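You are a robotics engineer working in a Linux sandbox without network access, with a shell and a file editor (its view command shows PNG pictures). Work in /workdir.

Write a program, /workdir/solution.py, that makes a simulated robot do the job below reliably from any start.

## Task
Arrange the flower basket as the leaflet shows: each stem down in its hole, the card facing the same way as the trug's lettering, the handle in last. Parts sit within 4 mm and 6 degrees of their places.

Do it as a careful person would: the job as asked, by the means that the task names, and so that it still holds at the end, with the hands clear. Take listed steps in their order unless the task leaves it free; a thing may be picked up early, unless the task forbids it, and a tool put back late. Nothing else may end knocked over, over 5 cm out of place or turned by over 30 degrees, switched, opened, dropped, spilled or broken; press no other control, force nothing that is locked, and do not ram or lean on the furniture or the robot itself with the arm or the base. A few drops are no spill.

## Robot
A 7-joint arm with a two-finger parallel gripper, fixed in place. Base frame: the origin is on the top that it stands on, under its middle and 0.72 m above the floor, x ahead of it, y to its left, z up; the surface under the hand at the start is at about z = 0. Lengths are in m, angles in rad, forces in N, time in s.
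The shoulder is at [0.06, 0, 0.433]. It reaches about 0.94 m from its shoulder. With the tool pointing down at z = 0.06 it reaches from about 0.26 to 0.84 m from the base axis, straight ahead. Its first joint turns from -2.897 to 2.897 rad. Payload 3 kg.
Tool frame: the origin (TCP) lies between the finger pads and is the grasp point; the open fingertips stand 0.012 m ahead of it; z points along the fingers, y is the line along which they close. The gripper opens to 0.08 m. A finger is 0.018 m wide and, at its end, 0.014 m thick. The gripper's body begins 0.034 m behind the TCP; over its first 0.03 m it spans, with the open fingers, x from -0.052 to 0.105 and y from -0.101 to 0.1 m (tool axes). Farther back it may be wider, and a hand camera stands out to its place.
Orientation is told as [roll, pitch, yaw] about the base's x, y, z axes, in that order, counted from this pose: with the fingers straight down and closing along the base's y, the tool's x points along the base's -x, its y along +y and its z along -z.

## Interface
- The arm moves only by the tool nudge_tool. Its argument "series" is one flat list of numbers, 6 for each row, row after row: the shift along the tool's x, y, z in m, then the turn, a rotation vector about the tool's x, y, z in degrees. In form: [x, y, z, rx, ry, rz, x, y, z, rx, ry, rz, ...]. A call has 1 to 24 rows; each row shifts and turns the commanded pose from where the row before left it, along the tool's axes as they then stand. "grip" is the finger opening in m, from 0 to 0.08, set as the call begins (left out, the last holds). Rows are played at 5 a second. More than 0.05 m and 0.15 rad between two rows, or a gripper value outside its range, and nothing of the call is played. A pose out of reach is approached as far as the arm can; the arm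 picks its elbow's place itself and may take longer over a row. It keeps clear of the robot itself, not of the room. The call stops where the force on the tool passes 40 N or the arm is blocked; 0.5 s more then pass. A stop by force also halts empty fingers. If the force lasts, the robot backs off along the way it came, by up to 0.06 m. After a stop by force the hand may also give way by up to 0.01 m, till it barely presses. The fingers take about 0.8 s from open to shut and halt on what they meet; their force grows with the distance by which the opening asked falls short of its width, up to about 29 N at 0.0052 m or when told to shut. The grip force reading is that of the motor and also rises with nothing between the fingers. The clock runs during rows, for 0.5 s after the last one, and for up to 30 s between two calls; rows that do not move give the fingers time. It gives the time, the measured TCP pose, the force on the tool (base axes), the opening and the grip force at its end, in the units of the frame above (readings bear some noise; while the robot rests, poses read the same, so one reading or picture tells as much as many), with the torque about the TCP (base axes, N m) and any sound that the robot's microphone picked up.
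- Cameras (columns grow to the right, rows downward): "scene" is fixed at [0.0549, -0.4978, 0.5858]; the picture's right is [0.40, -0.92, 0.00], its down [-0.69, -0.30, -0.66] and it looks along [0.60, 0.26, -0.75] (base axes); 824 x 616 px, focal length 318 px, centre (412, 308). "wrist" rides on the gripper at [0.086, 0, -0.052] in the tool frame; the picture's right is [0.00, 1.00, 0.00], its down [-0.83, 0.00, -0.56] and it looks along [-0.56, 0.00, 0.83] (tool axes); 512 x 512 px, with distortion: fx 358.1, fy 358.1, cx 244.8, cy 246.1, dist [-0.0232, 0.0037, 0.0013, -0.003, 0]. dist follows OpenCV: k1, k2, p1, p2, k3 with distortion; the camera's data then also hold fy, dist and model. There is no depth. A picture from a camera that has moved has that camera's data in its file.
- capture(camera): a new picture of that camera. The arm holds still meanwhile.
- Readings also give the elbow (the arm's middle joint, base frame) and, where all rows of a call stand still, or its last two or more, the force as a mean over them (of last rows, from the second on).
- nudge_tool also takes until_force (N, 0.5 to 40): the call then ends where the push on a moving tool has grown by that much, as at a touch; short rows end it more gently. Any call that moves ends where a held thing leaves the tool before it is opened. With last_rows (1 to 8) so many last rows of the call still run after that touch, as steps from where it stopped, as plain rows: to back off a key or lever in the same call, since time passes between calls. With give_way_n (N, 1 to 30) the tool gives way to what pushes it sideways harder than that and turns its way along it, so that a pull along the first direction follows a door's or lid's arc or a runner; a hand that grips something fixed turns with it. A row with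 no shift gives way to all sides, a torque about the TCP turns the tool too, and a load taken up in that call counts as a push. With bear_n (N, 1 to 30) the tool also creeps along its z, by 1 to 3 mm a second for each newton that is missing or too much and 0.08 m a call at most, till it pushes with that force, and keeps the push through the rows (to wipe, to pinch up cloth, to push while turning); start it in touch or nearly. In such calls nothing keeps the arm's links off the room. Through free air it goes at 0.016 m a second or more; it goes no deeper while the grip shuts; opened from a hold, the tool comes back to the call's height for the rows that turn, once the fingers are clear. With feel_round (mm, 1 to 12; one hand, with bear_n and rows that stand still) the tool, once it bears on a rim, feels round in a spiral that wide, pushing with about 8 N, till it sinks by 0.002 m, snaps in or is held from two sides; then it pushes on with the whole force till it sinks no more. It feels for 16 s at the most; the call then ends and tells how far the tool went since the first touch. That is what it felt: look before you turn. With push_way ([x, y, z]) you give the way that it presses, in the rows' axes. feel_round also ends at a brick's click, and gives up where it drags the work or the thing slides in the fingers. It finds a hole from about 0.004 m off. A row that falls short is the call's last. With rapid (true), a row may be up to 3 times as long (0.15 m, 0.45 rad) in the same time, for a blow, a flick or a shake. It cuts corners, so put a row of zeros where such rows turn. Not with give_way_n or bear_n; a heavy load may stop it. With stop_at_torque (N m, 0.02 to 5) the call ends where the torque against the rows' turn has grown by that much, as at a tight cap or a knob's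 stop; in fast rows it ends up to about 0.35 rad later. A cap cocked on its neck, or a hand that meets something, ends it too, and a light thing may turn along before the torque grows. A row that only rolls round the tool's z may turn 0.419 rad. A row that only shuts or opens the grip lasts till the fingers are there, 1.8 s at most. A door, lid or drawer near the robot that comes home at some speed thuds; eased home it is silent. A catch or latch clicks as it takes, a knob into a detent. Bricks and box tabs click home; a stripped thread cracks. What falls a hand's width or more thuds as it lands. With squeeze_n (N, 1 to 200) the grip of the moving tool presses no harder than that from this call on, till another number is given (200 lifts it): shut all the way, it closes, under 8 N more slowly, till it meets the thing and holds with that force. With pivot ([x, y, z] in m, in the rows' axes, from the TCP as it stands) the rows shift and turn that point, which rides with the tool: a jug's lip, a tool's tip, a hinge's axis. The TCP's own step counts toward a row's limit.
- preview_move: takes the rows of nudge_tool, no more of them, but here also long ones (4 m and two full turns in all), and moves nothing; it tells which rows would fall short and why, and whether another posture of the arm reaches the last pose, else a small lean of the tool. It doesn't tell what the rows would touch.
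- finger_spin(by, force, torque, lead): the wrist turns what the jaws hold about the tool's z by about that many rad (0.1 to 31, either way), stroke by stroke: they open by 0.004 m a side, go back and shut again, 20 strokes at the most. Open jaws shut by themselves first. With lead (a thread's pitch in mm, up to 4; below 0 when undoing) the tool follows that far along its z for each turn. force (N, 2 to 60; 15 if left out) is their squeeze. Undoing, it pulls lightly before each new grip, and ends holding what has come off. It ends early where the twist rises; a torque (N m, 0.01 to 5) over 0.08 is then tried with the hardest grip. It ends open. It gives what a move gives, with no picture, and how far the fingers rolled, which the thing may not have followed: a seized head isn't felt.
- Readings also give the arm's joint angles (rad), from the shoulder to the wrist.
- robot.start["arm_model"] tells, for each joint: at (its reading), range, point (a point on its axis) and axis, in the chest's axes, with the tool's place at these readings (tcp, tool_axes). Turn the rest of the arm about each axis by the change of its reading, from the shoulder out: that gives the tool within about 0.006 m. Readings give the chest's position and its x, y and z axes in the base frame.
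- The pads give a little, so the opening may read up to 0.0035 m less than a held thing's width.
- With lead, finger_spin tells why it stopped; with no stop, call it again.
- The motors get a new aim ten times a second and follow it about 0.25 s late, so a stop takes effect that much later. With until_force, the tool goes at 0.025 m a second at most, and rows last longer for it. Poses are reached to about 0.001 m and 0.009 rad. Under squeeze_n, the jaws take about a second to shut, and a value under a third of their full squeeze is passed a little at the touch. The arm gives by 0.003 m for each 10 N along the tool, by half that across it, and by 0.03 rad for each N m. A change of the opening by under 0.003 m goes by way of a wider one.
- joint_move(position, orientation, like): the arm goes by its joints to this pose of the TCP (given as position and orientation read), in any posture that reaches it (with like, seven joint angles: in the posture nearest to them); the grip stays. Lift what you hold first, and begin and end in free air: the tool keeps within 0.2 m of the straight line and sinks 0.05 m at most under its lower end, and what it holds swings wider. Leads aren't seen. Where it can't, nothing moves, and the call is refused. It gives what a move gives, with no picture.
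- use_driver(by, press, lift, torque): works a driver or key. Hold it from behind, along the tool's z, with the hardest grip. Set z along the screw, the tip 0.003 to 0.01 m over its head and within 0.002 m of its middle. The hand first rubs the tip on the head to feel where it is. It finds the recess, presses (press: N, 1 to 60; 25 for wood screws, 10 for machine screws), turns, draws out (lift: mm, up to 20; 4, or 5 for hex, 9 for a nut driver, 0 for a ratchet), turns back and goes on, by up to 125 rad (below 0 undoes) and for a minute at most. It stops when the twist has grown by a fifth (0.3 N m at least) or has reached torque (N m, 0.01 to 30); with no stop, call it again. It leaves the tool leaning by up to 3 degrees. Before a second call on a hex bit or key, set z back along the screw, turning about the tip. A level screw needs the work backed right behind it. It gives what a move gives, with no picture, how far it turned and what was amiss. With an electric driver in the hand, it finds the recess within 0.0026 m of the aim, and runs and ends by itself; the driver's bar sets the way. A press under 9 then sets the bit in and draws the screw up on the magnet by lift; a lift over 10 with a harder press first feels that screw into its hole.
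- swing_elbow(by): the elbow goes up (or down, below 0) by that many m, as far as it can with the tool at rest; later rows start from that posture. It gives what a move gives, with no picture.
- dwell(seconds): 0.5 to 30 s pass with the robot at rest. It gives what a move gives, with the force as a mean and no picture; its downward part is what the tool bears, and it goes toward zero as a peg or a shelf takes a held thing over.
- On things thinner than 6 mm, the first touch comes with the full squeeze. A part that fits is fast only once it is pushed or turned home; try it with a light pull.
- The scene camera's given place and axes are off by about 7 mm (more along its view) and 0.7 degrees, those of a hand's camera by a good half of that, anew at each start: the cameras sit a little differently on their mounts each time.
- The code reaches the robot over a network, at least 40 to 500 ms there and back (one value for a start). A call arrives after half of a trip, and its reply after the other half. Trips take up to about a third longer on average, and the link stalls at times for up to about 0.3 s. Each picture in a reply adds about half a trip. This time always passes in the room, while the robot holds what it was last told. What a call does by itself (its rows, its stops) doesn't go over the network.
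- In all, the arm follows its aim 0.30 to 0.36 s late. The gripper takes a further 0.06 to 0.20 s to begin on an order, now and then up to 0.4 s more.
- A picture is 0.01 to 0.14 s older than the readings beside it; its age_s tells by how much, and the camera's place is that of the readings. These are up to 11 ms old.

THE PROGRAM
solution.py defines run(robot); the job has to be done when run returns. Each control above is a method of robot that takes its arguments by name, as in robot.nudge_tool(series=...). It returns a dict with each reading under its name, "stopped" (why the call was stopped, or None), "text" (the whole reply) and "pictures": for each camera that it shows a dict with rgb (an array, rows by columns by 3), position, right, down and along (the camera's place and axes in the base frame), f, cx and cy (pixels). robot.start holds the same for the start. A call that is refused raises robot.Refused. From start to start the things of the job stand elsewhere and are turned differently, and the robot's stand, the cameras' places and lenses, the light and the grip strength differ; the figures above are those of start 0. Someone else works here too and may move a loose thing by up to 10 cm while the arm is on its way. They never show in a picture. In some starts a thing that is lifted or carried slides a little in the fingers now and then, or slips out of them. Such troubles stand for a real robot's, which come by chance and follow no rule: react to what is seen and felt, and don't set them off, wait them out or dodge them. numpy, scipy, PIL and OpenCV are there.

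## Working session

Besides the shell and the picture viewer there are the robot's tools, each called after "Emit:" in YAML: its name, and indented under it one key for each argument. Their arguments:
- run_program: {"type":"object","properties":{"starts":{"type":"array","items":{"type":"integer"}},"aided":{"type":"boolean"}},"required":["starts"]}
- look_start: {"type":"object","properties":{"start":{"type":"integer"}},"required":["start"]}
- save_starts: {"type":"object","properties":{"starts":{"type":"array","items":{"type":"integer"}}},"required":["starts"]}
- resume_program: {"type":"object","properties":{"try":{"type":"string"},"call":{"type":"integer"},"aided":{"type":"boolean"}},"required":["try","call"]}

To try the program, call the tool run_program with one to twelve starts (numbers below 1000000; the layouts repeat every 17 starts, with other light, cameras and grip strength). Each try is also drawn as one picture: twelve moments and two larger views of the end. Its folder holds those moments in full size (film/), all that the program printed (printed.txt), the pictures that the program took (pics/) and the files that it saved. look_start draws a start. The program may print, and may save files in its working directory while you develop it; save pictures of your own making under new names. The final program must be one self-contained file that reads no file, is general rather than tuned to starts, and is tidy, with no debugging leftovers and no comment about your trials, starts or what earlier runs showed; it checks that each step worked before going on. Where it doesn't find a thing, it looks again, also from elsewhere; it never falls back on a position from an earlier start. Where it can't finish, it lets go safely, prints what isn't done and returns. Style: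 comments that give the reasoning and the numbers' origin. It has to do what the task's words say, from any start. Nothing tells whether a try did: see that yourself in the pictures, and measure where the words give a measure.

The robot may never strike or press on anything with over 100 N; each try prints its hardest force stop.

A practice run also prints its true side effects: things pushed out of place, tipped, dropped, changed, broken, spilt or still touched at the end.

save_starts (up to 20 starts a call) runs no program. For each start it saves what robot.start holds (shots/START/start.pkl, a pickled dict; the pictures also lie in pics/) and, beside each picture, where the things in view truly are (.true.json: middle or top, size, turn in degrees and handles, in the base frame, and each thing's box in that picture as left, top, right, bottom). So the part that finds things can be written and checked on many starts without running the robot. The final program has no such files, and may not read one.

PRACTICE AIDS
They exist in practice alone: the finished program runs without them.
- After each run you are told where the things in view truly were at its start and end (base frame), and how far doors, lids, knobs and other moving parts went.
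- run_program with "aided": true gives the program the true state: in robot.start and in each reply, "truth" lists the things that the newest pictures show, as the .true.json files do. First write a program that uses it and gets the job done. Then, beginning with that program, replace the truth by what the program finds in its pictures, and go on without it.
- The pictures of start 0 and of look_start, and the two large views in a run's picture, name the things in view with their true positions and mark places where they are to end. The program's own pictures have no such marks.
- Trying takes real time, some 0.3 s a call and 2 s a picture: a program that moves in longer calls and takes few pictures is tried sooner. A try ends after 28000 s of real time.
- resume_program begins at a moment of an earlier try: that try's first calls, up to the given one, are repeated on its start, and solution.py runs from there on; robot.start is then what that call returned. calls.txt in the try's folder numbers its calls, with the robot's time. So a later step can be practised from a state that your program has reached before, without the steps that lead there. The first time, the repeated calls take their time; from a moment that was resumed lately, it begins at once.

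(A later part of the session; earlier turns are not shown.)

```bash
cd /workdir && cat parts/82_basket.py parts/85_plan.py
```

```text
# ---------------------------------------------------------------------------------------------
# The basket: the leaflet's steps, and whether they are done.
# ---------------------------------------------------------------------------------------------

# A part's place in the trug's frame; how deep it sits there; how far off the middle it still
# goes in, and how far off it still lands on the chamfer; and the push (N) that tells a landing.
Slot = namedtuple("Slot", "name kind place depth play chamfer push")
STEMS = (CARD, *FLOWERS)


def hole(kind, column, row):
    name = f"{kind.name} in hole {column + 3} of the {'back' if row > 0 else 'front'} row"
    place = (column * HOLE_PITCH, row * HOLE_ROW, TRUG_FLOOR + BRICK_TOP - HOLE_DEPTH)
    # A soft head gives way in the fingers, so that its stem slides in from farther off.
    return Slot(name, kind, place, HOLE_DEPTH, 0.0012 if kind is CARD else 0.0025, 0.0042, 5)


# The leaflet: the brick; red, pink, card, pink, red in front; lavender, daisy, sunflower, daisy,
# lavender behind; the handle. Within a row, what is lower or more hemmed in goes first.
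STEPS = (Slot("brick in the trug", BRICK, (0, 0, TRUG_FLOOR), 0.038, 0.0016, 0.0028, 5),
         hole(CARD, 0, -1), hole(PINK_ROSE, -1, -1), hole(PINK_ROSE, 1, -1),
         hole(RED_ROSE, -2, -1), hole(RED_ROSE, 2, -1),
         hole(DAISY, -1, 1), hole(DAISY, 1, 1), hole(SUNFLOWER, 0, 1),
         hole(LAVENDER, -2, 1), hole(LAVENDER, 2, 1),
         Slot("handle in the trug", HANDLE, (0, 0, 0.022), 0.028, 0.0012, 0.004, 6))
# The blocks on the handle board, where the card and the handle can stand to be taken anew.
STANDS = {kind: Slot(f"{kind.name} in its block", kind, place, HOLE_DEPTH, 0.0012, 0.004, 5)
          for kind, place in HOMES.items()}


class Basket:
    def __init__(self, world):
        self.world = world

    def goal(self, slot):
        """A part's frame when it is home. The brick has some play, so its holes go by itself."""
        if slot in STANDS.values():
            return self.world.one(BOARD).frame @ pose(slot.place)
        trug = self.world.one(TRUG).frame
        brick = self.filling(STEPS[0]) if slot.kind in STEMS else None
        if not brick:
            return trug @ pose(slot.place)
        frame = brick.frame if brick.frame[:3, 0] @ trug[:3, 0] > 0 else brick.frame @ HALF_TURN
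        return pose(carry(frame, slot.place - TRUG_FLOOR * UP), trug[:3, :3])

    def goals(self, slot):
        """Frames at which the fingers may let go of a part, and their costs. A stem that is 10 mm
        into its hole drops home by itself, which leaves the hand more room; the card could turn."""
        goal = self.goal(slot)
        frames = goal @ pose(rotation=yaws(15)) if slot is STANDS[CARD] else twins(slot.kind, goal)
        shorts = {0: 0, 0.007: 0.15, 0.014: 0.4} if slot.kind in FLOWERS else {0: 0}
        return (np.concatenate([shifted(frames, short * UP) for short in shorts]),
                np.repeat(list(shorts.values()), len(frames)))

    def filling(self, slot):
        """The thing that is home in a slot, or None. The task allows 4 mm and 6 degrees. A flower
        is judged by its head: in its hole it leans by 4 degrees at most, or 10 mm."""
        goal = self.goal(slot)
        for thing in self.world.all_of(slot.kind):
            if slot.kind in FLOWERS:
                home = thing.upright and norm((thing.anchor - Thing(slot.kind, goal).anchor) * (0.5, 0.5, 1)) < 0.006
            else:
                length, angle = gap_between(thing.frame, twins(slot.kind, goal))
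                home = length[0] < 0.004 and angle.min() < np.radians(5.5)
            if home:
                return thing
        return None

    def undone(self):
        return [slot for slot in STEPS if not self.filling(slot)]

    def loose(self, *kinds):
        home = [self.filling(slot) for slot in STEPS]
        return [thing for thing in self.world.all_of(*kinds) if thing not in home]

    def to_come(self, before=None):
        """The shapes of the parts that are still to be set in, up to a slot."""
        return [Thing(slot.kind, self.goal(slot)).shape()
                for slot in itertools.takewhile(lambda slot: slot is not before, self.undone())]

    def stays(self, pictures):
        """Whether the trug and its brick are where they were; small changes are taken up."""
        world = self.world
        return all(world.stays(thing, pictures) for thing in (world.one(TRUG), self.filling(STEPS[0])) if thing)

    def inspect(self, *things):
        """Looks at parts that have been set in, and measures those that have a way to face."""
        world, place = self.world, self.world.one(TRUG).anchor
        all_views = [world.near_views(thing, 1 if thing.kind in FLOWERS else 2) for thing in things]
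        if not self.stays(showing(world.eyes.pictures, place)[:4]):
            raise Mishap("the trug is no longer where it was", place)
        for thing, views in zip(things, all_views):
            if not world.stays(thing, views):
                world.things.remove(thing)
                raise Mishap(f"the {thing.kind.name} is not in its place", thing.anchor)


# ---------------------------------------------------------------------------------------------
# Holds: the ways in which the fingers can take each kind of thing.
# ---------------------------------------------------------------------------------------------

# In the thing's frame: the tool, and the point that is gripped. Then the width between the shut
# fingers, the opening to come with, and a cost for how much less sure this hold is than the
# best. A rough hold serves only to move a thing aside.
Hold = namedtuple("Hold", "tool point width opening cost rough")


def backed(tools, by):
    return tools @ pose((0, 0, -by))


def hold_at(point, width, opening, cost, lean=0, roll=0, turn=0, depth=0.0, rough=False):
    """A hold on a point that lies depth ahead of the TCP. From above and closing along y, the
    tool is turned about z, rolled about x and then leans about its own y (degrees); a positive
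    lean lowers the camera. The pads end 12 mm ahead of the TCP, so depth costs more and more."""
    turn, roll, lean = np.radians((turn, roll, lean))
    rotation = spin(turn * UP) @ spin((roll, 0, 0)) @ spin((0, -lean, 0)) @ TOOL_DOWN
    return Hold(backed(pose(point, rotation), depth), np.array(point, float), width, opening,
                cost + 8000 * depth ** 2, rough)


def flower_holds(kind, stems, tips):
    """Across the head; across the stem at some heights, and roughly at some near the tip; and on
    the head's rim, with the fingertips just short of the calyx. A rose's round rim slips easily."""
    low, high, radius = kind.drum
    head, holds = (0, 0, (low + high) / 2), []
    for lean, side in itertools.product((0, 20, 35, 45, 55, 65, 75, 90, 105, 120, 135), (1, -1)):
        holds += [hold_at(head, 2 * radius, 2 * radius + spare, 0.004 * lean + 35 * (0.016 - spare),
                          side * lean, depth=depth, rough=lean > 90)
                  for depth in (0, 0.004, 0.008, 0.011)[:3 + (kind is LAVENDER)] for spare in (0.016, 0.008)]
        holds += [hold_at((0, 0, z), 2 * STEM, opening, 0.2 + 0.004 * lean + 35 * (0.02 - opening),
                          side * lean, depth=depth, rough=lean > 105 or z in tips)
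                  for z in (stems + tips) * (lean > 50) for depth in (0.003, 0.008) for opening in (0.02, 0.012)]
    depth, cost = max(0.0195, radius - 0.001), 2.2 if kind in ROSES else 1.6
    return holds + [hold_at(head, high - low, high - low + spare, cost - 8000 * depth ** 2 + 35 * (0.016 - spare),
                            roll=roll, depth=depth, rough=True)
                    for roll in (90, -90) for spare in (0.016, 0.008) if kind is not LAVENDER]


def brick_holds():
    """Across its top edge: the trug's sides come up to 20 mm under that."""
    return [hold_at((x, 0, 0.054), 0.054, opening, 12 * abs(x) + 0.01 * abs(lean) + 30 * (OPEN - opening),
                    lean, depth=depth)
            for x in (0, -0.025, 0.025, -0.05, 0.05, -0.07, 0.07) for depth in (0, 0.007)
            for lean in (0, -12, 12, -24, 24, -36, 36, -50, 50) for opening in (OPEN, 0.066)]


def card_holds():
    """By its edges or by its faces."""
    return [hold_at((0, -0.0013, 0.066), width, width + 0.018, cost + 0.004 * abs(lean), side * lean,
                    turn=turn + half, depth=depth)
            for width, turn, cost in ((0.04, 90, 0), (0.0026, 0, 0.3)) for half in (0, 180)
            for lean in (0, 9, 16, 25, 35, 45, 60, 75) for side in (1, -1) for depth in (0, 0.006, 0.011)]


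def handle_holds():
    """On its wrap. Rolled about the bar, the camera sees past the bar to the far leg."""
    return [hold_at((0, 0, BAR_Z), 2 * WRAP, 0.04, 0.5 * (roll == 0) + 0.008 * abs(roll) + 0.01 * abs(lean),
                    lean, roll, depth=depth)
            for roll in (0, -20, 20, -35, 35, -50, 50, -65, 65, -80, 80, -90, 90)
            for lean in (0, -15, 15, -30, 30) for depth in (0, 0.004, 0.008)]


def self_clear(kind, holds):
    """The holds in which only the pads touch the thing."""
    itself = Obstacles([kind.shape])
    return [hold for hold in holds if itself.hand_gap(hold.tool[None], hand_boxes(hold.opening), 0.001) > -0.001]


HOLDS = {kind: self_clear(kind, holds) for kind, holds in {
    **{rose: flower_holds(rose, (0.034,), (0.014,)) for rose in ROSES},
    DAISY: flower_holds(DAISY, (0.05, 0.072), (0.03,)),
    SUNFLOWER: flower_holds(SUNFLOWER, (0.07, 0.1), (0.04,)), LAVENDER: flower_holds(LAVENDER, (0.07,), ()),
    BRICK: brick_holds(), CARD: card_holds(), HANDLE: handle_holds()}.items()}
# A card that lies flat is too thin to aim at: the fingers stop over its edges and feel for the table.
OVER_FLAT_CARD = [hold_at((0, -0.0013, 0.063), 0.04, 0.054, 0.03 * (90 - lean) - 6000 * depth ** 2, side * lean,
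                          turn=turn, depth=depth)
                  for turn in (90, 270) for lean in (90, 75) for side in (1, -1) for depth in (0.014, 0.017)]


def lies_flat(thing):
    return thing.kind is CARD and abs(thing.frame[2, 1]) > 0.95


def unseen_tip(hold):
    """A cost for holds in which the camera cannot check the tip that is to find a hole: it sees
    from 0 to 69 degrees off the tool's z, and the head hides what lies behind it."""
    eye = carry(hold.tool, (0.086, 0, -0.052))
    x, _, z = -eye @ hold.tool[:3, :3]
    return 0.7 * (not 0.03 < np.arctan2(-x, z) < 1.15 or norm(eye[:2]) < 0.25 * eye[2])


# ---------------------------------------------------------------------------------------------
# Planning: choosing a hold with which a thing can be both picked up and set where it is to go.
# ---------------------------------------------------------------------------------------------

# The tool's poses before, at and after a pick or a setting down, and the posture at the first.
Move = namedtuple("Move", "cost joints stops")
BACK_OFF, HOVER, RELEASE = 0.06, 0.052, 0.009
ROOMY = 0.005  # a gap that costs nothing


def twins(kind, frame):
    """The frames that stand for the same pose of a thing. A flower's begin with y level."""
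    if kind in FLOWERS:
        level, third = across(frame[:3, 2])
        return pose(frame[:3, 3], np.column_stack([-third, level, frame[:3, 2]]) @ yaws(15))
    return frame @ pose(rotation=yaws(360 if kind is CARD else 180))


def narrowest(ways, openings, obstacles, least=0.0):
    """The hand's narrowest gap along each of some ways, up to ROOMY. Once it is under least, the
    rest of a way is left out."""
    gaps, openings = np.full(len(ways[0]), ROOMY), np.broadcast_to(openings, len(ways[0]))
    for opening, way in itertools.product(np.unique(openings), ways):
        left = (gaps > least) & (openings == opening)
        if left.any():
            gaps[left] = np.minimum(gaps[left], obstacles.hand_gap(way[left], hand_boxes(opening), ROOMY))
    return gaps


def tightness(gaps):
    return np.where(gaps > 0, 100 * (ROOMY - gaps), np.inf)


def workable(tools, least=0.0):
    """A quick first test: the shut hand is over the table, the fingers point no more than 20
    degrees upward, and the wrist, 0.21 m behind them, is within the arm's 0.8 m."""
    middles, halves, room = hand_boxes(0.01)
    lowest = tools[:, 2, :3] @ middles.T - np.abs(tools[:, 2, :3]) @ halves.T - room
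    return (tools[:, 2, 3] + lowest.min(1) > least) & (tools[:, 2, 2] < 0.35) \
        & (norm(carry(tools, (0, 0, -0.21)) - (0.06, 0, 0.433)) < 0.795)


def moves(arm, tools, costs, stops_of, obstacles, most):
    """Yields the index and the Move of poses that the arm can work at, the cheaper ones first.
    For an index, stops_of gives the stops with the arm as it is on coming and on going, or None."""
    order = cheapest(costs)[:most]
    for first in range(0, len(order), 40):
        batch = order[first:first + 40]
        joints, strain = arm.reachable(tools[batch], obstacles, effort=0.02)
        for best in cheapest(costs[batch] + strain)[:20]:
            stops, coming, going = stops_of(batch[best])
            if stops is None:
                continue
            ends = [arm.follows(joints[best], [stops[1], end], obstacles) for end in stops[::2]]
            if all(posture is not None and next(each.exits(posture, end, obstacles), None)
                   for each, posture, end in zip((coming, going), ends, stops[::2])):
                yield batch[best], Move(costs[batch[best]] + strain[best], ends[0], stops)


def turned(point, axis, angles):
    """The motions that turn things about a line."""
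    return pose(point, spin(np.multiply.outer(angles, axis))) @ pose(-point)


def grips(thing, rough):
    """Pairs of a hold and the tool's pose for it on a thing where it is, with or without the rough
    ones. Fingers may also come askew, by up to 45 degrees and with a wider opening, at the card's
    faces or, roughly, at a flower that lies. They swing a thin thing into line as they shut."""
    frames, found, is_flower = twins(thing.kind, thing.frame), [], thing.kind in FLOWERS
    for hold in OVER_FLAT_CARD if lies_flat(thing) else HOLDS[thing.kind]:
        if hold.rough and not rough:
            continue
        point, thin = carry(thing.frame, hold.point), hold.width < 0.015
        askew = rough and not thing.upright and hold.opening - hold.width < 0.01 if is_flower \
            else thing.kind is CARD and thin
        for angle in (0, 0.38, -0.38, 0.76, -0.76)[:5 if askew else 1]:
            wider = (0.022 if hold.width < 0.025 else 0.008) * np.tan(abs(angle))
            own = hold._replace(opening=round(hold.opening + wider, 3), cost=hold.cost + 1.5 * abs(angle))
            tools = turned(point, UP, angle) @ frames @ hold.tool
            for frame, tool in zip(*(each[workable(tools, -0.004)] for each in (frames, tools))):
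                found.append((own if thin or not angle else own._replace(tool=inverse(frame) @ tool, rough=True), tool))
    return found


def varied(thing, pairs, obstacles):
    """For a thing in a tight corner: holds that lie between the listed ones, by small random
    changes to those that come nearest to fitting."""
    chance, found = np.random.default_rng(0), []
    tools, openings = np.array([tool for _, tool in pairs]), [hold.opening for hold, _ in pairs]
    gaps = narrowest([tools], openings, obstacles, -1)
    for index in np.argsort([0.003 * hold.cost for hold, _ in pairs] - gaps)[:60]:
        hold, tool = pairs[index]
        is_flower, point = thing.kind in FLOWERS, carry(thing.frame, hold.point)
        for lean, roll, swing, side, depth in chance.uniform(-1, 1, (40, 5)):
            change = turned(carry(inverse(hold.tool), hold.point), (0, 1, 0), 0.13 * lean) \
                @ pose((0.005 * side, 0, 0.002 * depth))
            swung = turned(point, UP, 0.15 * swing * is_flower) \
                @ turned(point, thing.frame[:3, 2], 0.13 * roll * is_flower)
            found.append((hold._replace(tool=hold.tool @ change, cost=hold.cost + 0.2), swung @ tool @ change))
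    return found


def approaches(thing, tools, openings, obstacles):
    """For each pose the direction that the open hand best comes from, and a cost. That is along
    the fingers if it can be; their gap is a slot, so it may also be aslant."""
    itself, costs, comes = Obstacles([thing.shape()]), np.full(len(tools), np.inf), np.zeros((len(tools), 3))
    own = np.flatnonzero(workable(tools))
    own = own[narrowest([tools[own]], openings[own], obstacles) > 0]
    for direction in -np.concatenate([cone(0), cone(0.5, count=8), cone(1.1, count=2)]):
        slant = 0.5 * np.arccos(-direction[2])
        left = own[costs[own] > slant + 0.3]
        come = tools[left, :3, :3] @ direction
        ways = [shifted(tools[left], by * come) for by in (BACK_OFF, 0.02, 0, 0.008, 0.04)]
        cost = tightness(narrowest(ways, openings[left], obstacles)) + slant
        clear = np.flatnonzero(cost < costs[left])
        clear = clear[narrowest([way[clear] for way in ways], openings[left[clear]], itself, -0.001) > -0.001]
        costs[left[clear]], comes[left[clear]] = cost[clear], come[clear]
    return comes, costs


def picks(arm, thing, pairs, obstacles, extra=lambda hold: 0):
    """Yields holds with the Move that picks a thing up in them; extra gives each a further cost."""
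    holds, tools = [hold for hold, _ in pairs], np.reshape([tool for _, tool in pairs], (-1, 4, 4))
    comes, costs = approaches(thing, tools, np.array([hold.opening for hold in holds]), obstacles)
    costs += 1.5 * np.abs(tools[:, 2, 1]) * (not thing.upright)  # best with both fingers equally low
    for index in np.flatnonzero(np.isfinite(costs)):
        costs[index] += holds[index].cost + extra(holds[index])
    touching = min(obstacles.load_gap(thing.frame[None], thing.balls(thing.frame))[0], 0)

    def stops_of(index):
        """What stands in a hole leaves straight up, by 5 mm more than the hole is deep; anything
        else may also leave as the hand came. It may not run into more than it touches now."""
        tool, hold = tools[index], holds[index]
        load = Thing(thing.kind, inverse(hold.tool)).balls(np.eye(4))
        in_hole = thing.upright and thing.kind is not BRICK
        for leave in [0.033 * UP] if in_hole else [0.04 * UP, BACK_OFF * comes[index]]:
            way = shifted(tool, np.linspace(0, 1, 5)[:, None] * leave)
            if leave[2] > 0.01 and obstacles.hand_gap(way, hand_boxes(hold.width)).min() > 0 \
                    and obstacles.load_gap(way, load).min() > touching - 0.003:
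                return ([shifted(tool, BACK_OFF * comes[index]), tool, way[-1]],
                        arm.holding(hold.opening, NO_BALLS), arm.holding(hold.width, load))
        return None, None, None

    for index, move in moves(arm, tools, costs, stops_of, obstacles, 480):
        yield holds[index], move


def setting(goals, grasp, width, obstacles):
    """The tool's poses that bring a thing held at grasp to each of some goals, and their costs."""
    tools = goals @ grasp
    costs, own = np.full(len(tools), np.inf), workable(tools)
    ways = [backed(tools[own], by) for by in (0, 0.015, 0.04)] + [shifted(tools[own], up * UP) for up in (0.02, HOVER)]
    costs[own] = tightness(narrowest(ways, min(width + RELEASE, OPEN), obstacles))
    return tools, costs


def best_setting(arm, kind, goals, costs, grasp, width, obstacles):
    """The Move that sets a thing held at grasp at the best of some goals, or None."""
    tools, tight = setting(goals, grasp, width, obstacles)
    arms = arm.holding(width, Thing(kind, np.eye(4)).balls(grasp)), arm.holding(width + RELEASE, NO_BALLS)

    def stops_of(index):
        return [shifted(tools[index], HOVER * UP), tools[index], backed(tools[index], 0.04)], *arms

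    return next((move for _, move in moves(arm, tools, costs + tight, stops_of, obstacles, 120)), None)


def best_transfer(arm, thing, pairs, goals, costs, obstacles, extra):
    """The cost, the hold and the pick that serve best to bring a thing to one of some goals, or
    None. Of the first three holds that work at both ends it takes the cheapest."""
    rough, settings, found = {}, {}, []

    def at_goal(hold):
        key = hold.tool.tobytes()
        if key not in rough:
            rough[key] = (costs + setting(goals, hold.tool, hold.width, obstacles)[1]).min()
        return rough[key] + extra(hold)

    for hold, pick in itertools.islice(picks(arm, thing, pairs, obstacles, at_goal), 40):
        key = hold.tool.tobytes()
        if key not in settings:
            settings[key] = best_setting(arm, thing.kind, goals, costs, hold.tool, hold.width, obstacles)
            if settings[key]:
                found.append((pick.cost - rough[key] + settings[key].cost, hold, pick))
        if len(found) > 2 or found and pick.cost > found[0][0] + 0.3:
            break
    return min(found, key=lambda each: each[0], default=None)
```

```bash
cd /workdir && cat parts/88_gauge.py parts/90_hand.py parts/95_job.py
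```

```text
# ---------------------------------------------------------------------------------------------
# Gauging: how a thing sits in the fingers. The pads leave it free to slide in their plane and to
# turn about the line between them. The pivot is the gripped point with the tool's axes.
# ---------------------------------------------------------------------------------------------


def gauge_rigid(thing, pivot, picture, fingers):
    """The frame of a held brick, card or handle; its present one if the picture does not tell."""

    def fitted(start, doubts):
        seen = Thing(thing.kind, start)
        match, = fit_outlines([Fit(seen, [picture], doubts, pivot, fingers)], REACHES[2:])
        return match.found + 0.5 * score(thing.kind, seen.frame, [picture]), match.found, seen.frame

    best = fitted(thing.frame, (0.001, 0.0005, 0.001, 0.03, 0.03, 0.03))
    if best[1] < 0.5:
        slides = lattice(np.linspace(-0.012, 0.012, 7), 0, np.linspace(-0.012, 0.012, 7))
        turns = np.linspace(-0.8, 0.8, 65)
        trials = pose(slides[:, None], spin(turns[:, None] * (0, 1, 0))).reshape(-1, 4, 4)
        frames = thing.frame @ pivot @ trials @ inverse(pivot)
        unlikely = (8 * norm(slides)[:, None] + 0.1 * np.abs(turns)).ravel()
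        other = fitted(frames[(score(thing.kind, frames, [picture]) - unlikely).argmax()],
                       (0.003, 0.0005, 0.003, 0.04, 0.08, 0.04))
        note("gauge other", best[:2], other[:2])
        best = other if other[0] > best[0] + 0.3 else best
    note("gauge rigid", best[0], best[1])
    return best[2] if best[1] > 0.25 else thing.frame


def stem_ends(flower, side, picture):
    """Looks along a flower's stem for its tip and its neck. Yields those that show, each as a point
    in the flower's frame, the picture's row that it is at, and how many rows that may be off."""
    stalk, head = flower.kind.parts[:2]
    zs = np.arange(-0.05, 0.14, 0.00025)
    across_it = np.linspace(-0.003, 0.003, 13)[:, None] * side
    pixels = picture.pixels(carry(flower.frame, zs[:, None] * UP)[:, None] + across_it)
    # Glints wash out the stem's colour, but it stays greener than what is on both sides of it.
    red, green, blue = np.log(ndimage.uniform_filter(picture.sample(picture.rgb, pixels), (7, 2, 1)) + 0.02).T
    tint, greens = green - (red + blue) / 2, picture.sample(picture.mask("green"), pixels)
    thin = ramp(tint[6] - np.maximum(tint[1], tint[12]), 0.045, 0.05)
    thick = np.maximum(greens[:, [2, 10]].mean(1), picture.sample(picture.mask(head.colour), pixels[:, 6]))
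    shown = picture.shows(pixels[:, 6])
    off_green = shown & (greens[:, [0, 12]].max(1) < 0.5)
    # Blur puts the tip 0.6 mm farther out, and the round calyx the neck as much farther in.
    for z, signs, clear, length, within, doubt in (
            (-0.0006, thin, off_green, 32, 0.05, 2),
            (stalk.points[:, 2].max() + 0.0006, thick, shown, 16, 0.012, 4)):
        rise = ndimage.correlate1d(signs, np.repeat([-1, 0, 1], (length, 1, length)) / length)
        rise *= ndimage.minimum_filter1d(clear, length) * np.sqrt(np.maximum(1 - ((zs - z) / within) ** 2, 0))
        note("stem end", z, 1000 * (zs[rise.argmax()] - z), rise.max())
        if rise.max() > 0.55:
            yield z * UP, pixels[rise.argmax(), 6, 1], doubt


def gauge_flower(flower, pivot, picture, fingers):
    """The frame of a held flower. In the shut fingers it looks pressed to 55 % of its width. Its
    outline tells how it lies between them, and the ends of its stem how it has slid and turned."""
    flatten = pivot @ np.diag([1, 0.55, 1, 1]) @ inverse(pivot)
    parts = [part._replace(points=carry(flatten, part.points)) for part in flower.kind.parts]
    seen = Thing(replace(flower.kind, parts=parts), flower.frame)
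    fit_outlines([Fit(seen, [picture], (1e-5, 0.0005, 1e-5, 0.03, 1e-5, 0.03), pivot, fingers)], REACHES[2:])
    slides, turns, _ = lattice(np.arange(-0.008, 0.0081, 0.0004), np.arange(-0.5, 0.5, 0.002), 0).T
    trials = pose(slides[:, None] * pivot[2, :3], spin(turns[:, None] * (0, 1, 0)))
    frames = seen.frame @ pivot @ trials @ inverse(pivot)
    # The squeeze pushes a head up to 3 mm along its stem; turns are rare, but may be large.
    costs = 2 * np.log1p((slides / 0.003) ** 2) + 1.5 * np.log1p((turns / 0.015) ** 2)
    for point, row, doubt in stem_ends(seen, seen.frame[:3, :3] @ pivot[:3, 1], picture):
        costs += ((picture.pixels(carry(frames, point))[:, 1] - row) / doubt) ** 2 / 2
    return frames[costs.argmin()]


# ---------------------------------------------------------------------------------------------
# The hand: picking up, setting in and laying down.
# ---------------------------------------------------------------------------------------------

TOUCH = 4  # N: well over the force reading's noise of 1 N, and harmless to foam and wire


class Feeler:
    """Works out where a hole is from the heights at which a tip lands round it: on the chamfer it
    lands the deeper the nearer it is. Offsets are along and across the way in which a held thing
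    can slide between the pads; the camera measures that way to 2.5 mm, the other to 1 mm."""

    STEP = 0.0004

    def __init__(self, slot):
        self.slot = slot
        self.x, self.y, self.z = np.meshgrid(*(np.arange(-count, count + 1) * self.STEP for count in (25, 12, 15)),
                                             indexing="ij")
        self.odds = (1 + ((self.x / 0.0025) ** 2 + (self.y / 0.001) ** 2 + (self.z / 0.002) ** 2) / 4) ** -3

    def best(self):
        """The offset at which the tip is most likely to go in."""
        odds = ndimage.gaussian_filter(self.odds.sum(2), 0.6 * self.slot.play / self.STEP, mode="constant")
        at = np.unravel_index(odds.argmax(), odds.shape)
        return np.array([self.x[at][0], self.y[at][0]])

    def landed(self, offset, depth):
        off = np.hypot(self.x - offset[0], self.y - offset[1])
        misfit = (np.maximum(self.slot.chamfer - off, 0) + self.z - depth) / 0.0005
        self.odds *= (0.03 + ramp(off, self.slot.play, 0.001)) * (1 + misfit ** 2 / 4) ** -2.5


class Hand:
    """Handles one thing at a time, and raises a Mishap where a step is not as it should be."""

    def __init__(self, arm, eyes, world):
        self.arm, self.eyes, self.world = arm, eyes, world
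        self.hold = self.grasp = None  # grasp: the tool's pose in the held thing's frame
        self.gripped = 0.0             # the width that the fingers read when they took it
        self.doubted = np.zeros(6)     # the two ends of the last thing that seemed to have moved

    def _carry(self, thing, grasp):
        self.world.held, self.grasp = thing, grasp
        own = inverse(grasp) if thing else None
        self.arm.load = Thing(thing.kind, own).balls(np.eye(4)) if thing else NO_BALLS
        self.eyes.held = [carry(own, part.points) for part in thing.kind.parts] if thing else []

    def keep(self):
        """Makes sure that the held thing is still between the fingers."""
        if self.world.held and self.arm.width < 0.3 * self.gripped:
            name = self.world.held.kind.name
            self._carry(None, None)
            raise Mishap(f"the {name} slipped out", self.arm.tool[:3, 3])

    def _go(self, joints, stops):
        """Goes to the first of some stops, in a posture from which the arm can follow the rest."""
        for _ in range(3):
            legs = self.arm.route(joints, stops[0], self.world.obstacles(), stops[1:])
            arrived = legs is not None and self.arm.travel(legs, self.world.obstacles())
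            self.keep()
            if arrived:
                return
            self.arm.withdraw(self.world.obstacles(), 0.2)
            self.keep()
        raise Mishap("the arm found no way")

    # -- Picking up ----------------------------------------------------------------------------

    def _check(self, thing):
        """Makes sure that a thing has not been moved. One picture may mislead, so it is overruled
        if a search has since found the thing at the same place again."""
        ends = np.append(thing.frame[:3, 3], thing.anchor)
        if not self.world.stays(thing, [self.eyes.snap()]) and norm(ends - self.doubted) > 0.005:
            self.doubted = ends
            self.world.things.remove(thing)
            raise Mishap(f"the {thing.kind.name} is no longer where it was", thing.anchor)

    def pick(self, thing, hold, move):
        arm, world, name = self.arm, self.world, thing.kind.name
        arm.withdraw(world.obstacles())
        arm.grip(hold.opening)
        self._go(move.joints, move.stops)
        planned = thing.frame
        self._check(thing)
        before, at, after = thing.frame @ inverse(planned) @ np.array(move.stops)
        self.eyes.pictures.clear()
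        if arm.line(before, shifted(at, 0.2 * (before - at)[:3, 3]), step=0.005, rest=0, until_force=TOUCH):
            arm.line(at, step=0.0025, until_force=TOUCH)
        reached = gap_between(at, arm.tool)[0] < 0.004
        if reached and lies_flat(thing) and not arm.stopped:
            arm.shift(-0.01 * UP, step=0.0005, until_force=TOUCH)
        off = inverse(at) @ arm.tool
        note("reached", thing, np.round(1000 * off[:3, 3], 1), arm.force)
        # The pads give by up to 3.5 mm, and a chenille head squeezes to under half its width.
        if not reached or not 0.2 * hold.width < arm.grip(0) < hold.width + 0.003:
            note("no grip", arm.width)
            arm.grip(hold.opening)
            arm.line(before, step=0.01)
            world.things.remove(thing)
            raise Mishap(f"the fingers did not get the {name}", thing.anchor)
        note("gripped", arm.width, hold.width)
        world.things.remove(thing)
        self.hold, self.gripped = hold, arm.width
        self._carry(thing, hold.tool @ pose(off[:3, 3] * (1, 0, 1)))  # the fingers centre it
        free = arm.line(shifted(arm.aim, (after - at)[:3, 3]), step=0.004, until_force=3 * TOUCH)
        self.keep()
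        if not free:
            self.let_go(arm.tool @ inverse(self.grasp))
            raise Mishap(f"the {name} did not come free", thing.anchor)
        arm.withdraw(world.obstacles())
        self.keep()

    def _gauge(self):
        """Takes a picture, and measures in it how the held thing sits."""
        arm, picture = self.arm, self.eyes.shoot()
        thing = Thing(self.world.held.kind, arm.tool @ inverse(self.grasp))
        middles, halves, _ = hand_boxes(arm.width, body=False)
        fingers = Obstacles([Shape(list(zip(arm.tool @ pose(middles), halves)))])
        gauge = gauge_flower if thing.kind in FLOWERS else gauge_rigid
        pivot = pose(self.hold.point, self.grasp[:3, :3])
        frame = gauge(thing, pivot, picture, fingers)
        change = inverse(thing.frame @ pivot) @ frame @ pivot
        note("gauge", thing, Thing(thing.kind, frame), np.round(1000 * change[:3, 3], 1), np.round(np.degrees(turn_of(change[:3, :3])), 1), arm.width)
        self._carry(self.world.held, inverse(frame) @ arm.tool)
        self.eyes.keep(picture)

    # -- Setting down --------------------------------------------------------------------------

    def let_go(self, frame):
        """Opens the fingers just enough, and draws them back; the thing is then taken to be at frame."""
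        arm, thing = self.arm, self.world.held
        arm.grip(self.hold.width + RELEASE)
        self._carry(None, None)
        arm.line(backed(arm.aim, 0.04), step=0.008, until_force=2 * TOUCH)
        thing.frame = frame
        self.world.things.append(thing)
        self.eyes.pictures.clear()

    def _plan(self, goals, costs):
        move = best_setting(self.arm, self.world.held.kind, goals, costs, self.grasp, self.hold.width,
                            self.world.obstacles())
        if move is None:
            raise Mishap(f"there is no room to set the {self.world.held.kind.name} down as it is held")
        return move

    def _show(self, move):
        """Gauges the held thing close to where it is to go, with none of the other things behind
        its lower end and, if that can be, with the trug in view."""
        arm, hover, kind = self.arm, move.stops[0], self.world.held.kind
        obstacles, screens = self.world.obstacles(), self.world.screens()
        offsets = np.concatenate([length * cone(0, 0.6, 1.1, count=8) for length in (0.04, 0.08, 0.13)])
        tools = shifted(hover, offsets)
        gaps = np.minimum(obstacles.hand_gap(tools, hand_boxes(arm.width)), obstacles.load_gap(tools, arm.load))
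        costs = np.where(gaps > 0.008, 4 * norm(offsets) + 20 * np.maximum(0.03 - gaps, 0), np.inf)
        probes = lattice(0, 0, np.linspace(-0.015, 0.03, 10)) if kind in STEMS else kind.marks[-1][1]
        trug = carry(self.world.one(TRUG).frame, TRUG.marks[0][1])
        for index in np.flatnonzero(np.isfinite(costs)):
            points, eye = carry(tools[index] @ inverse(self.grasp), probes), carry(tools[index], self.eyes.mount[:3, 3])
            behind = points + np.geomspace(0.01, 0.5, 30)[:, None, None] * unit(points - eye)
            costs[index] += 3 * (screens.point_gap(behind).min(0) < 0.005).mean() \
                - (2 if kind is BRICK else 0.5) * self.eyes.in_view(tools[index], trug)
        for index in cheapest(costs)[:8]:
            joints = arm.follows(move.joints, [hover, tools[index]], obstacles)
            if joints is not None:
                self._go(joints, [tools[index], *move.stops])
                break
        self.eyes.pictures.clear()
        self._gauge()

    def set_in(self, basket, slot):
        """Brings the held thing over a slot, feels it in, and lets go. If the basket seems to have
        moved, or the thing does not go in, it takes a closer look and tries again."""
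        for attempt in range(3):
            if attempt:
                self.world.review(basket.goal(slot)[:3, 3])
                self.keep()
            self._show(self._plan(*basket.goals(slot)))
            move = self._plan(*basket.goals(slot))
            self._go(move.joints, move.stops)
            own = inverse(basket.goal(slot)) @ move.stops[1] @ inverse(self.grasp)
            self.eyes.snap()
            if (basket.stays(self.eyes.pictures) or attempt) and self._feel_in(slot, basket.goal(slot) @ own, own[2, 3]):
                return self.let_go(basket.goal(slot) @ shifted(own, -own[2, 3] * UP))
        raise Mishap(f"the {slot.kind.name} did not go into its place")

    def _feel_in(self, slot, goal, short):
        """Lowers the held thing to a goal that is short of home; tells whether it went in. Where
        it lands on the rim, it is lifted and tried where the hole is then likeliest."""
        arm, feeler, tip = self.arm, Feeler(slot), inverse(self.grasp)[:3, 3]
        along, mouth = across(arm.tool[:3, 1])[0], goal[:3, 3] + (slot.depth - short) * UP
        axes = np.array([along, np.cross(UP, along), -UP])
        clear = 0.005
        for _ in range(6):
            above = shifted(goal @ self.grasp, feeler.best() @ axes[:2] + (slot.depth - short + clear) * UP)
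            if arm.line(above, step=0.005, until_force=slot.push):
                arm.trim(above, tip)
                note("above", Thing(slot.kind, arm.tool @ inverse(self.grasp)))
                if arm.line(shifted(arm.aim, -(clear + 0.006) * UP), step=0.001, rest=0, until_force=slot.push):
                    arm.line(shifted(arm.aim, -(slot.depth - short - 0.006) * UP), step=0.002, until_force=slot.push)
            self.keep()
            *offset, depth = axes @ (carry(arm.tool, tip) - mouth)
            note("felt", Thing(slot.kind, arm.tool @ inverse(self.grasp)), np.round(1000 * np.array(offset), 1), "depth", 1000 * depth, "of", slot.depth - short, arm.force)
            # The chamfers end 4 mm down, and the height in the fingers is good to about 3 mm.
            if depth > (0.009 if slot.kind in STEMS else slot.depth - 0.008):
                return True
            if depth < -0.008:
                break  # something else is in the way
            feeler.landed(offset, depth)
            clear = max(0.003, 0.003 - depth)
            arm.shift((clear + depth) * UP, step=0.005, rest=0)
        arm.shift(0.02 * UP, step=0.01)
        return False

    def put_down(self, goals, costs):
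        """Sets the held thing on the table at the best of some goals, and finds how it came to rest."""
        arm, world, thing = self.arm, self.world, self.world.held
        move = self._plan(goals, costs)
        self._go(move.joints, move.stops)
        if arm.line(shifted(move.stops[1], 0.008 * UP), step=0.005, until_force=TOUCH):
            arm.line(move.stops[1], step=0.001, until_force=TOUCH)
        self.keep()
        self.let_go(move.stops[1] @ inverse(self.grasp))
        if not world.confirm(thing):
            world.things.remove(thing)
            raise Mishap(f"the {thing.kind.name} is not where it was put", thing.anchor)


# ---------------------------------------------------------------------------------------------
# The job: which part goes next, and what has to be moved first.
# ---------------------------------------------------------------------------------------------

EASY = 2.2  # a transfer that costs more is so awkward that laying the flower down anew is safer
TRIES = 7   # for each of the leaflet's places


class Job:
    def __init__(self, robot):
        self.arm = Arm(robot)
        self.eyes = Eyes(robot, self.arm)
        self.world = World(self.arm, self.eyes)
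        self.basket, self.hand = Basket(self.world), Hand(self.arm, self.eyes, self.world)
        self.laid = Counter()  # how often each flower has been laid down anew

    # -- Choosing ------------------------------------------------------------------------------

    def transfer(self, thing, slot, vary=False):
        """The cost, the hold and the pick that bring a thing straight to a slot, or None."""
        obstacles, is_flower = self.world.obstacles(thing), thing.kind in FLOWERS
        pairs = grips(thing, [hold for hold in HOLDS[thing.kind] if not hold.rough], not is_flower)
        if vary and pairs:
            pairs = varied(thing, pairs, obstacles)
        return pairs and best_transfer(self.arm, thing, pairs, *self.basket.goals(slot), obstacles,
                                       lambda hold: unseen_tip(hold) * (thing.kind in STEMS))

    def any_pick(self, thing, obstacles):
        """A hold and a pick, however rough, that get a thing off its place, or None."""
        pairs = grips(thing, HOLDS[thing.kind], True)
        return pairs and (next(picks(self.arm, thing, pairs, obstacles), None)
                          or next(picks(self.arm, thing, varied(thing, pairs, obstacles), obstacles), None))

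    def resting_places(self, kind, avoid=()):
        """Frames in which a flower can be laid on free table and be taken again with a good hold,
        and their costs. Only the table between the base and the things is sure to be there."""
        world, axes = self.world, self.world.one(LEAFLET).frame
        known = carry(inverse(axes), np.vstack([np.zeros(3)] + [thing.points for thing in world.things]))
        low, high = known.min(0)[:2] + 0.02, known.max(0)[:2] - 0.02
        spots = carry(axes, lattice(*(np.arange(a, b, 0.025) for a, b in zip(low, high)), 0))
        obstacles = Obstacles(world.obstacles().shapes + self.basket.to_come())
        around = Obstacles(obstacles.shapes[1:])  # all but the table
        spots = spots[(around.point_gap(spots + 0.01 * UP) > 0.035) & (np.abs(norm(spots) - 0.55) < 0.27)]
        frames = np.concatenate([shifted(lying(kind, np.zeros(3), yaw), spots) for yaw in np.arange(12) * np.pi / 6])
        tips = carry(inverse(axes), frames[:, :3, 3])[:, :2]
        frames = frames[((tips > low) & (tips < high)).all(1)]
        free = around.load_gap(frames, Thing(kind, np.eye(4)).balls(np.eye(4))[::3])
        costs = np.where(free > 0.015, 15 * (0.06 - free), np.inf)
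        for place in avoid:
            costs += 10 * np.maximum(0.3 - norm((frames[:, :3, 3] - place)[:, :2]), 0)
        frames, costs = frames[cheapest(costs)], costs[cheapest(costs)]
        # The usual holds: on the head, leaning by 45 degrees with the camera high or low.
        ease = np.zeros(len(frames))
        for side, turn in ((1, np.eye(4)), (-1, HALF_TURN)):
            hold = hold_at(np.mean(kind.drum[:2]) * UP, 0, 2 * kind.drum[2] + 0.016, 0, 45 * side)
            tools = frames @ turn @ hold.tool
            tools = tools if tools[0, 2, 2] < 0 else frames @ turn @ HALF_TURN @ hold.tool
            gaps = np.minimum(*(around.hand_gap(backed(tools, by), hand_boxes(hold.opening)) for by in (0, BACK_OFF)))
            own = cheapest(np.where((gaps > 0.008) & workable(tools, -1), costs, np.inf))[:160]
            ease[own] += np.exp(-self.arm.reachable(tools[own], obstacles, effort=0)[1] - 20 * np.maximum(0.03 - gaps[own], 0))
        costs = np.where(ease > 0, costs - np.log(ease + 1e-9), np.inf)
        best = cheapest(costs)[:60]
        return (np.concatenate([twins(kind, shifted(frame, 0.001 * UP)) for frame in frames[best]] + [np.zeros((0, 4, 4))]),
                np.repeat(costs[best], 24))

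    # -- Doing ---------------------------------------------------------------------------------

    def lay_anew(self, thing, avoid=(), depth=0):
        """Moves a flower to free table, and before it one that is in its way; tells whether it could."""
        world = self.world
        found = self.any_pick(thing, world.obstacles(thing))
        if found:
            note("LAY ANEW", thing, nm(found[0]), found[1].cost)
            self.hand.pick(thing, *found)
            self.laid[thing] += 1
            self.hand.put_down(*self.resting_places(thing.kind, avoid))
            return True
        return depth < 2 and self.make_way(thing, avoid, depth)

    def make_way(self, thing, avoid=(), depth=0):
        """Moves the nearest flower without which a thing can be picked up; tells whether it could."""
        near = sorted((other for other in self.basket.loose(*FLOWERS)
                       if other is not thing and norm(other.middle - thing.middle) < 0.3),
                      key=lambda other: norm(other.middle - thing.middle))
        for group in [[other] for other in near[:4]] + [near]:
            if group and self.any_pick(thing, self.world.obstacles(thing, *group)):
                return any(self.lay_anew(other, (*avoid, thing.middle), depth + 1) for other in group)
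        return False

    def save_hemmed_in(self):
        """Moves the flowers that the growing basket would put out of reach."""
        world, basket = self.world, self.basket
        for thing in basket.loose(*FLOWERS):
            if not self.laid[thing] and Obstacles([world.one(TRUG).shape()]).point_gap(thing.points).min() < 0.2:
                last = [slot for slot in STEPS if slot.kind is thing.kind][-1]
                now = world.obstacles(thing)
                if not self.any_pick(thing, Obstacles(now.shapes + basket.to_come(last))) and self.any_pick(thing, now):
                    self.lay_anew(thing)

    def advance(self, slot):
        """Fills a slot, or does one thing that brings that nearer."""
        world, loose = self.world, self.basket.loose(slot.kind)
        if not loose:
            raise Mishap(f"no {slot.kind.name} was found", world.one(TRUG).anchor)
        for vary in (False, True):
            plans = [(*plan, thing) for thing in loose for plan in [self.transfer(thing, slot, vary)] if plan]
            cost, hold, pick, thing = min(plans, key=lambda plan: plan[0], default=(np.inf, None, None, None))
            note("PLAN", slot.name, cost, thing, hold and nm(hold))
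            if cost > EASY and slot.kind in FLOWERS and not (thing and self.laid[thing]) \
                    and any(self.lay_anew(each) for each in sorted(loose, key=self.laid.__getitem__)):
                return
            if plans:
                self.hand.pick(thing, hold, pick)
                self.hand.set_in(self.basket, slot)
                return self.basket.inspect(thing)
        if not any(self.make_way(thing) for thing in loose):
            raise Mishap(f"the {slot.kind.name} is out of the hand's reach", loose[0].anchor)

    def empty_hand(self):
        thing = self.world.held
        if thing:
            self.hand.put_down(*self.resting_places(thing.kind))

    def build(self):
        tries, checked = Counter(), []
        self.save_hemmed_in()
        while True:
            undone = self.basket.undone()
            slot = undone[0] if undone else None
            tries[slot] += 1
            if tries[slot] > TRIES:
                raise Trouble("a step failed too often")
            try:
                self.empty_hand()
                # The whole basket is checked before the handle closes it, and again at the end.
                if len(undone) < 2 and checked != [undone]:
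                    self.basket.inspect(*[self.basket.filling(each) for each in STEPS if each not in undone])
                    checked = [undone]
                elif slot:
                    checked = []
                    self.advance(slot)
                else:
                    return
            except Mishap as mishap:
                print(f"Trying again: {mishap}.")
                note("MISHAP", mishap)
                for place in mishap.places:
                    self.world.review(place)
```

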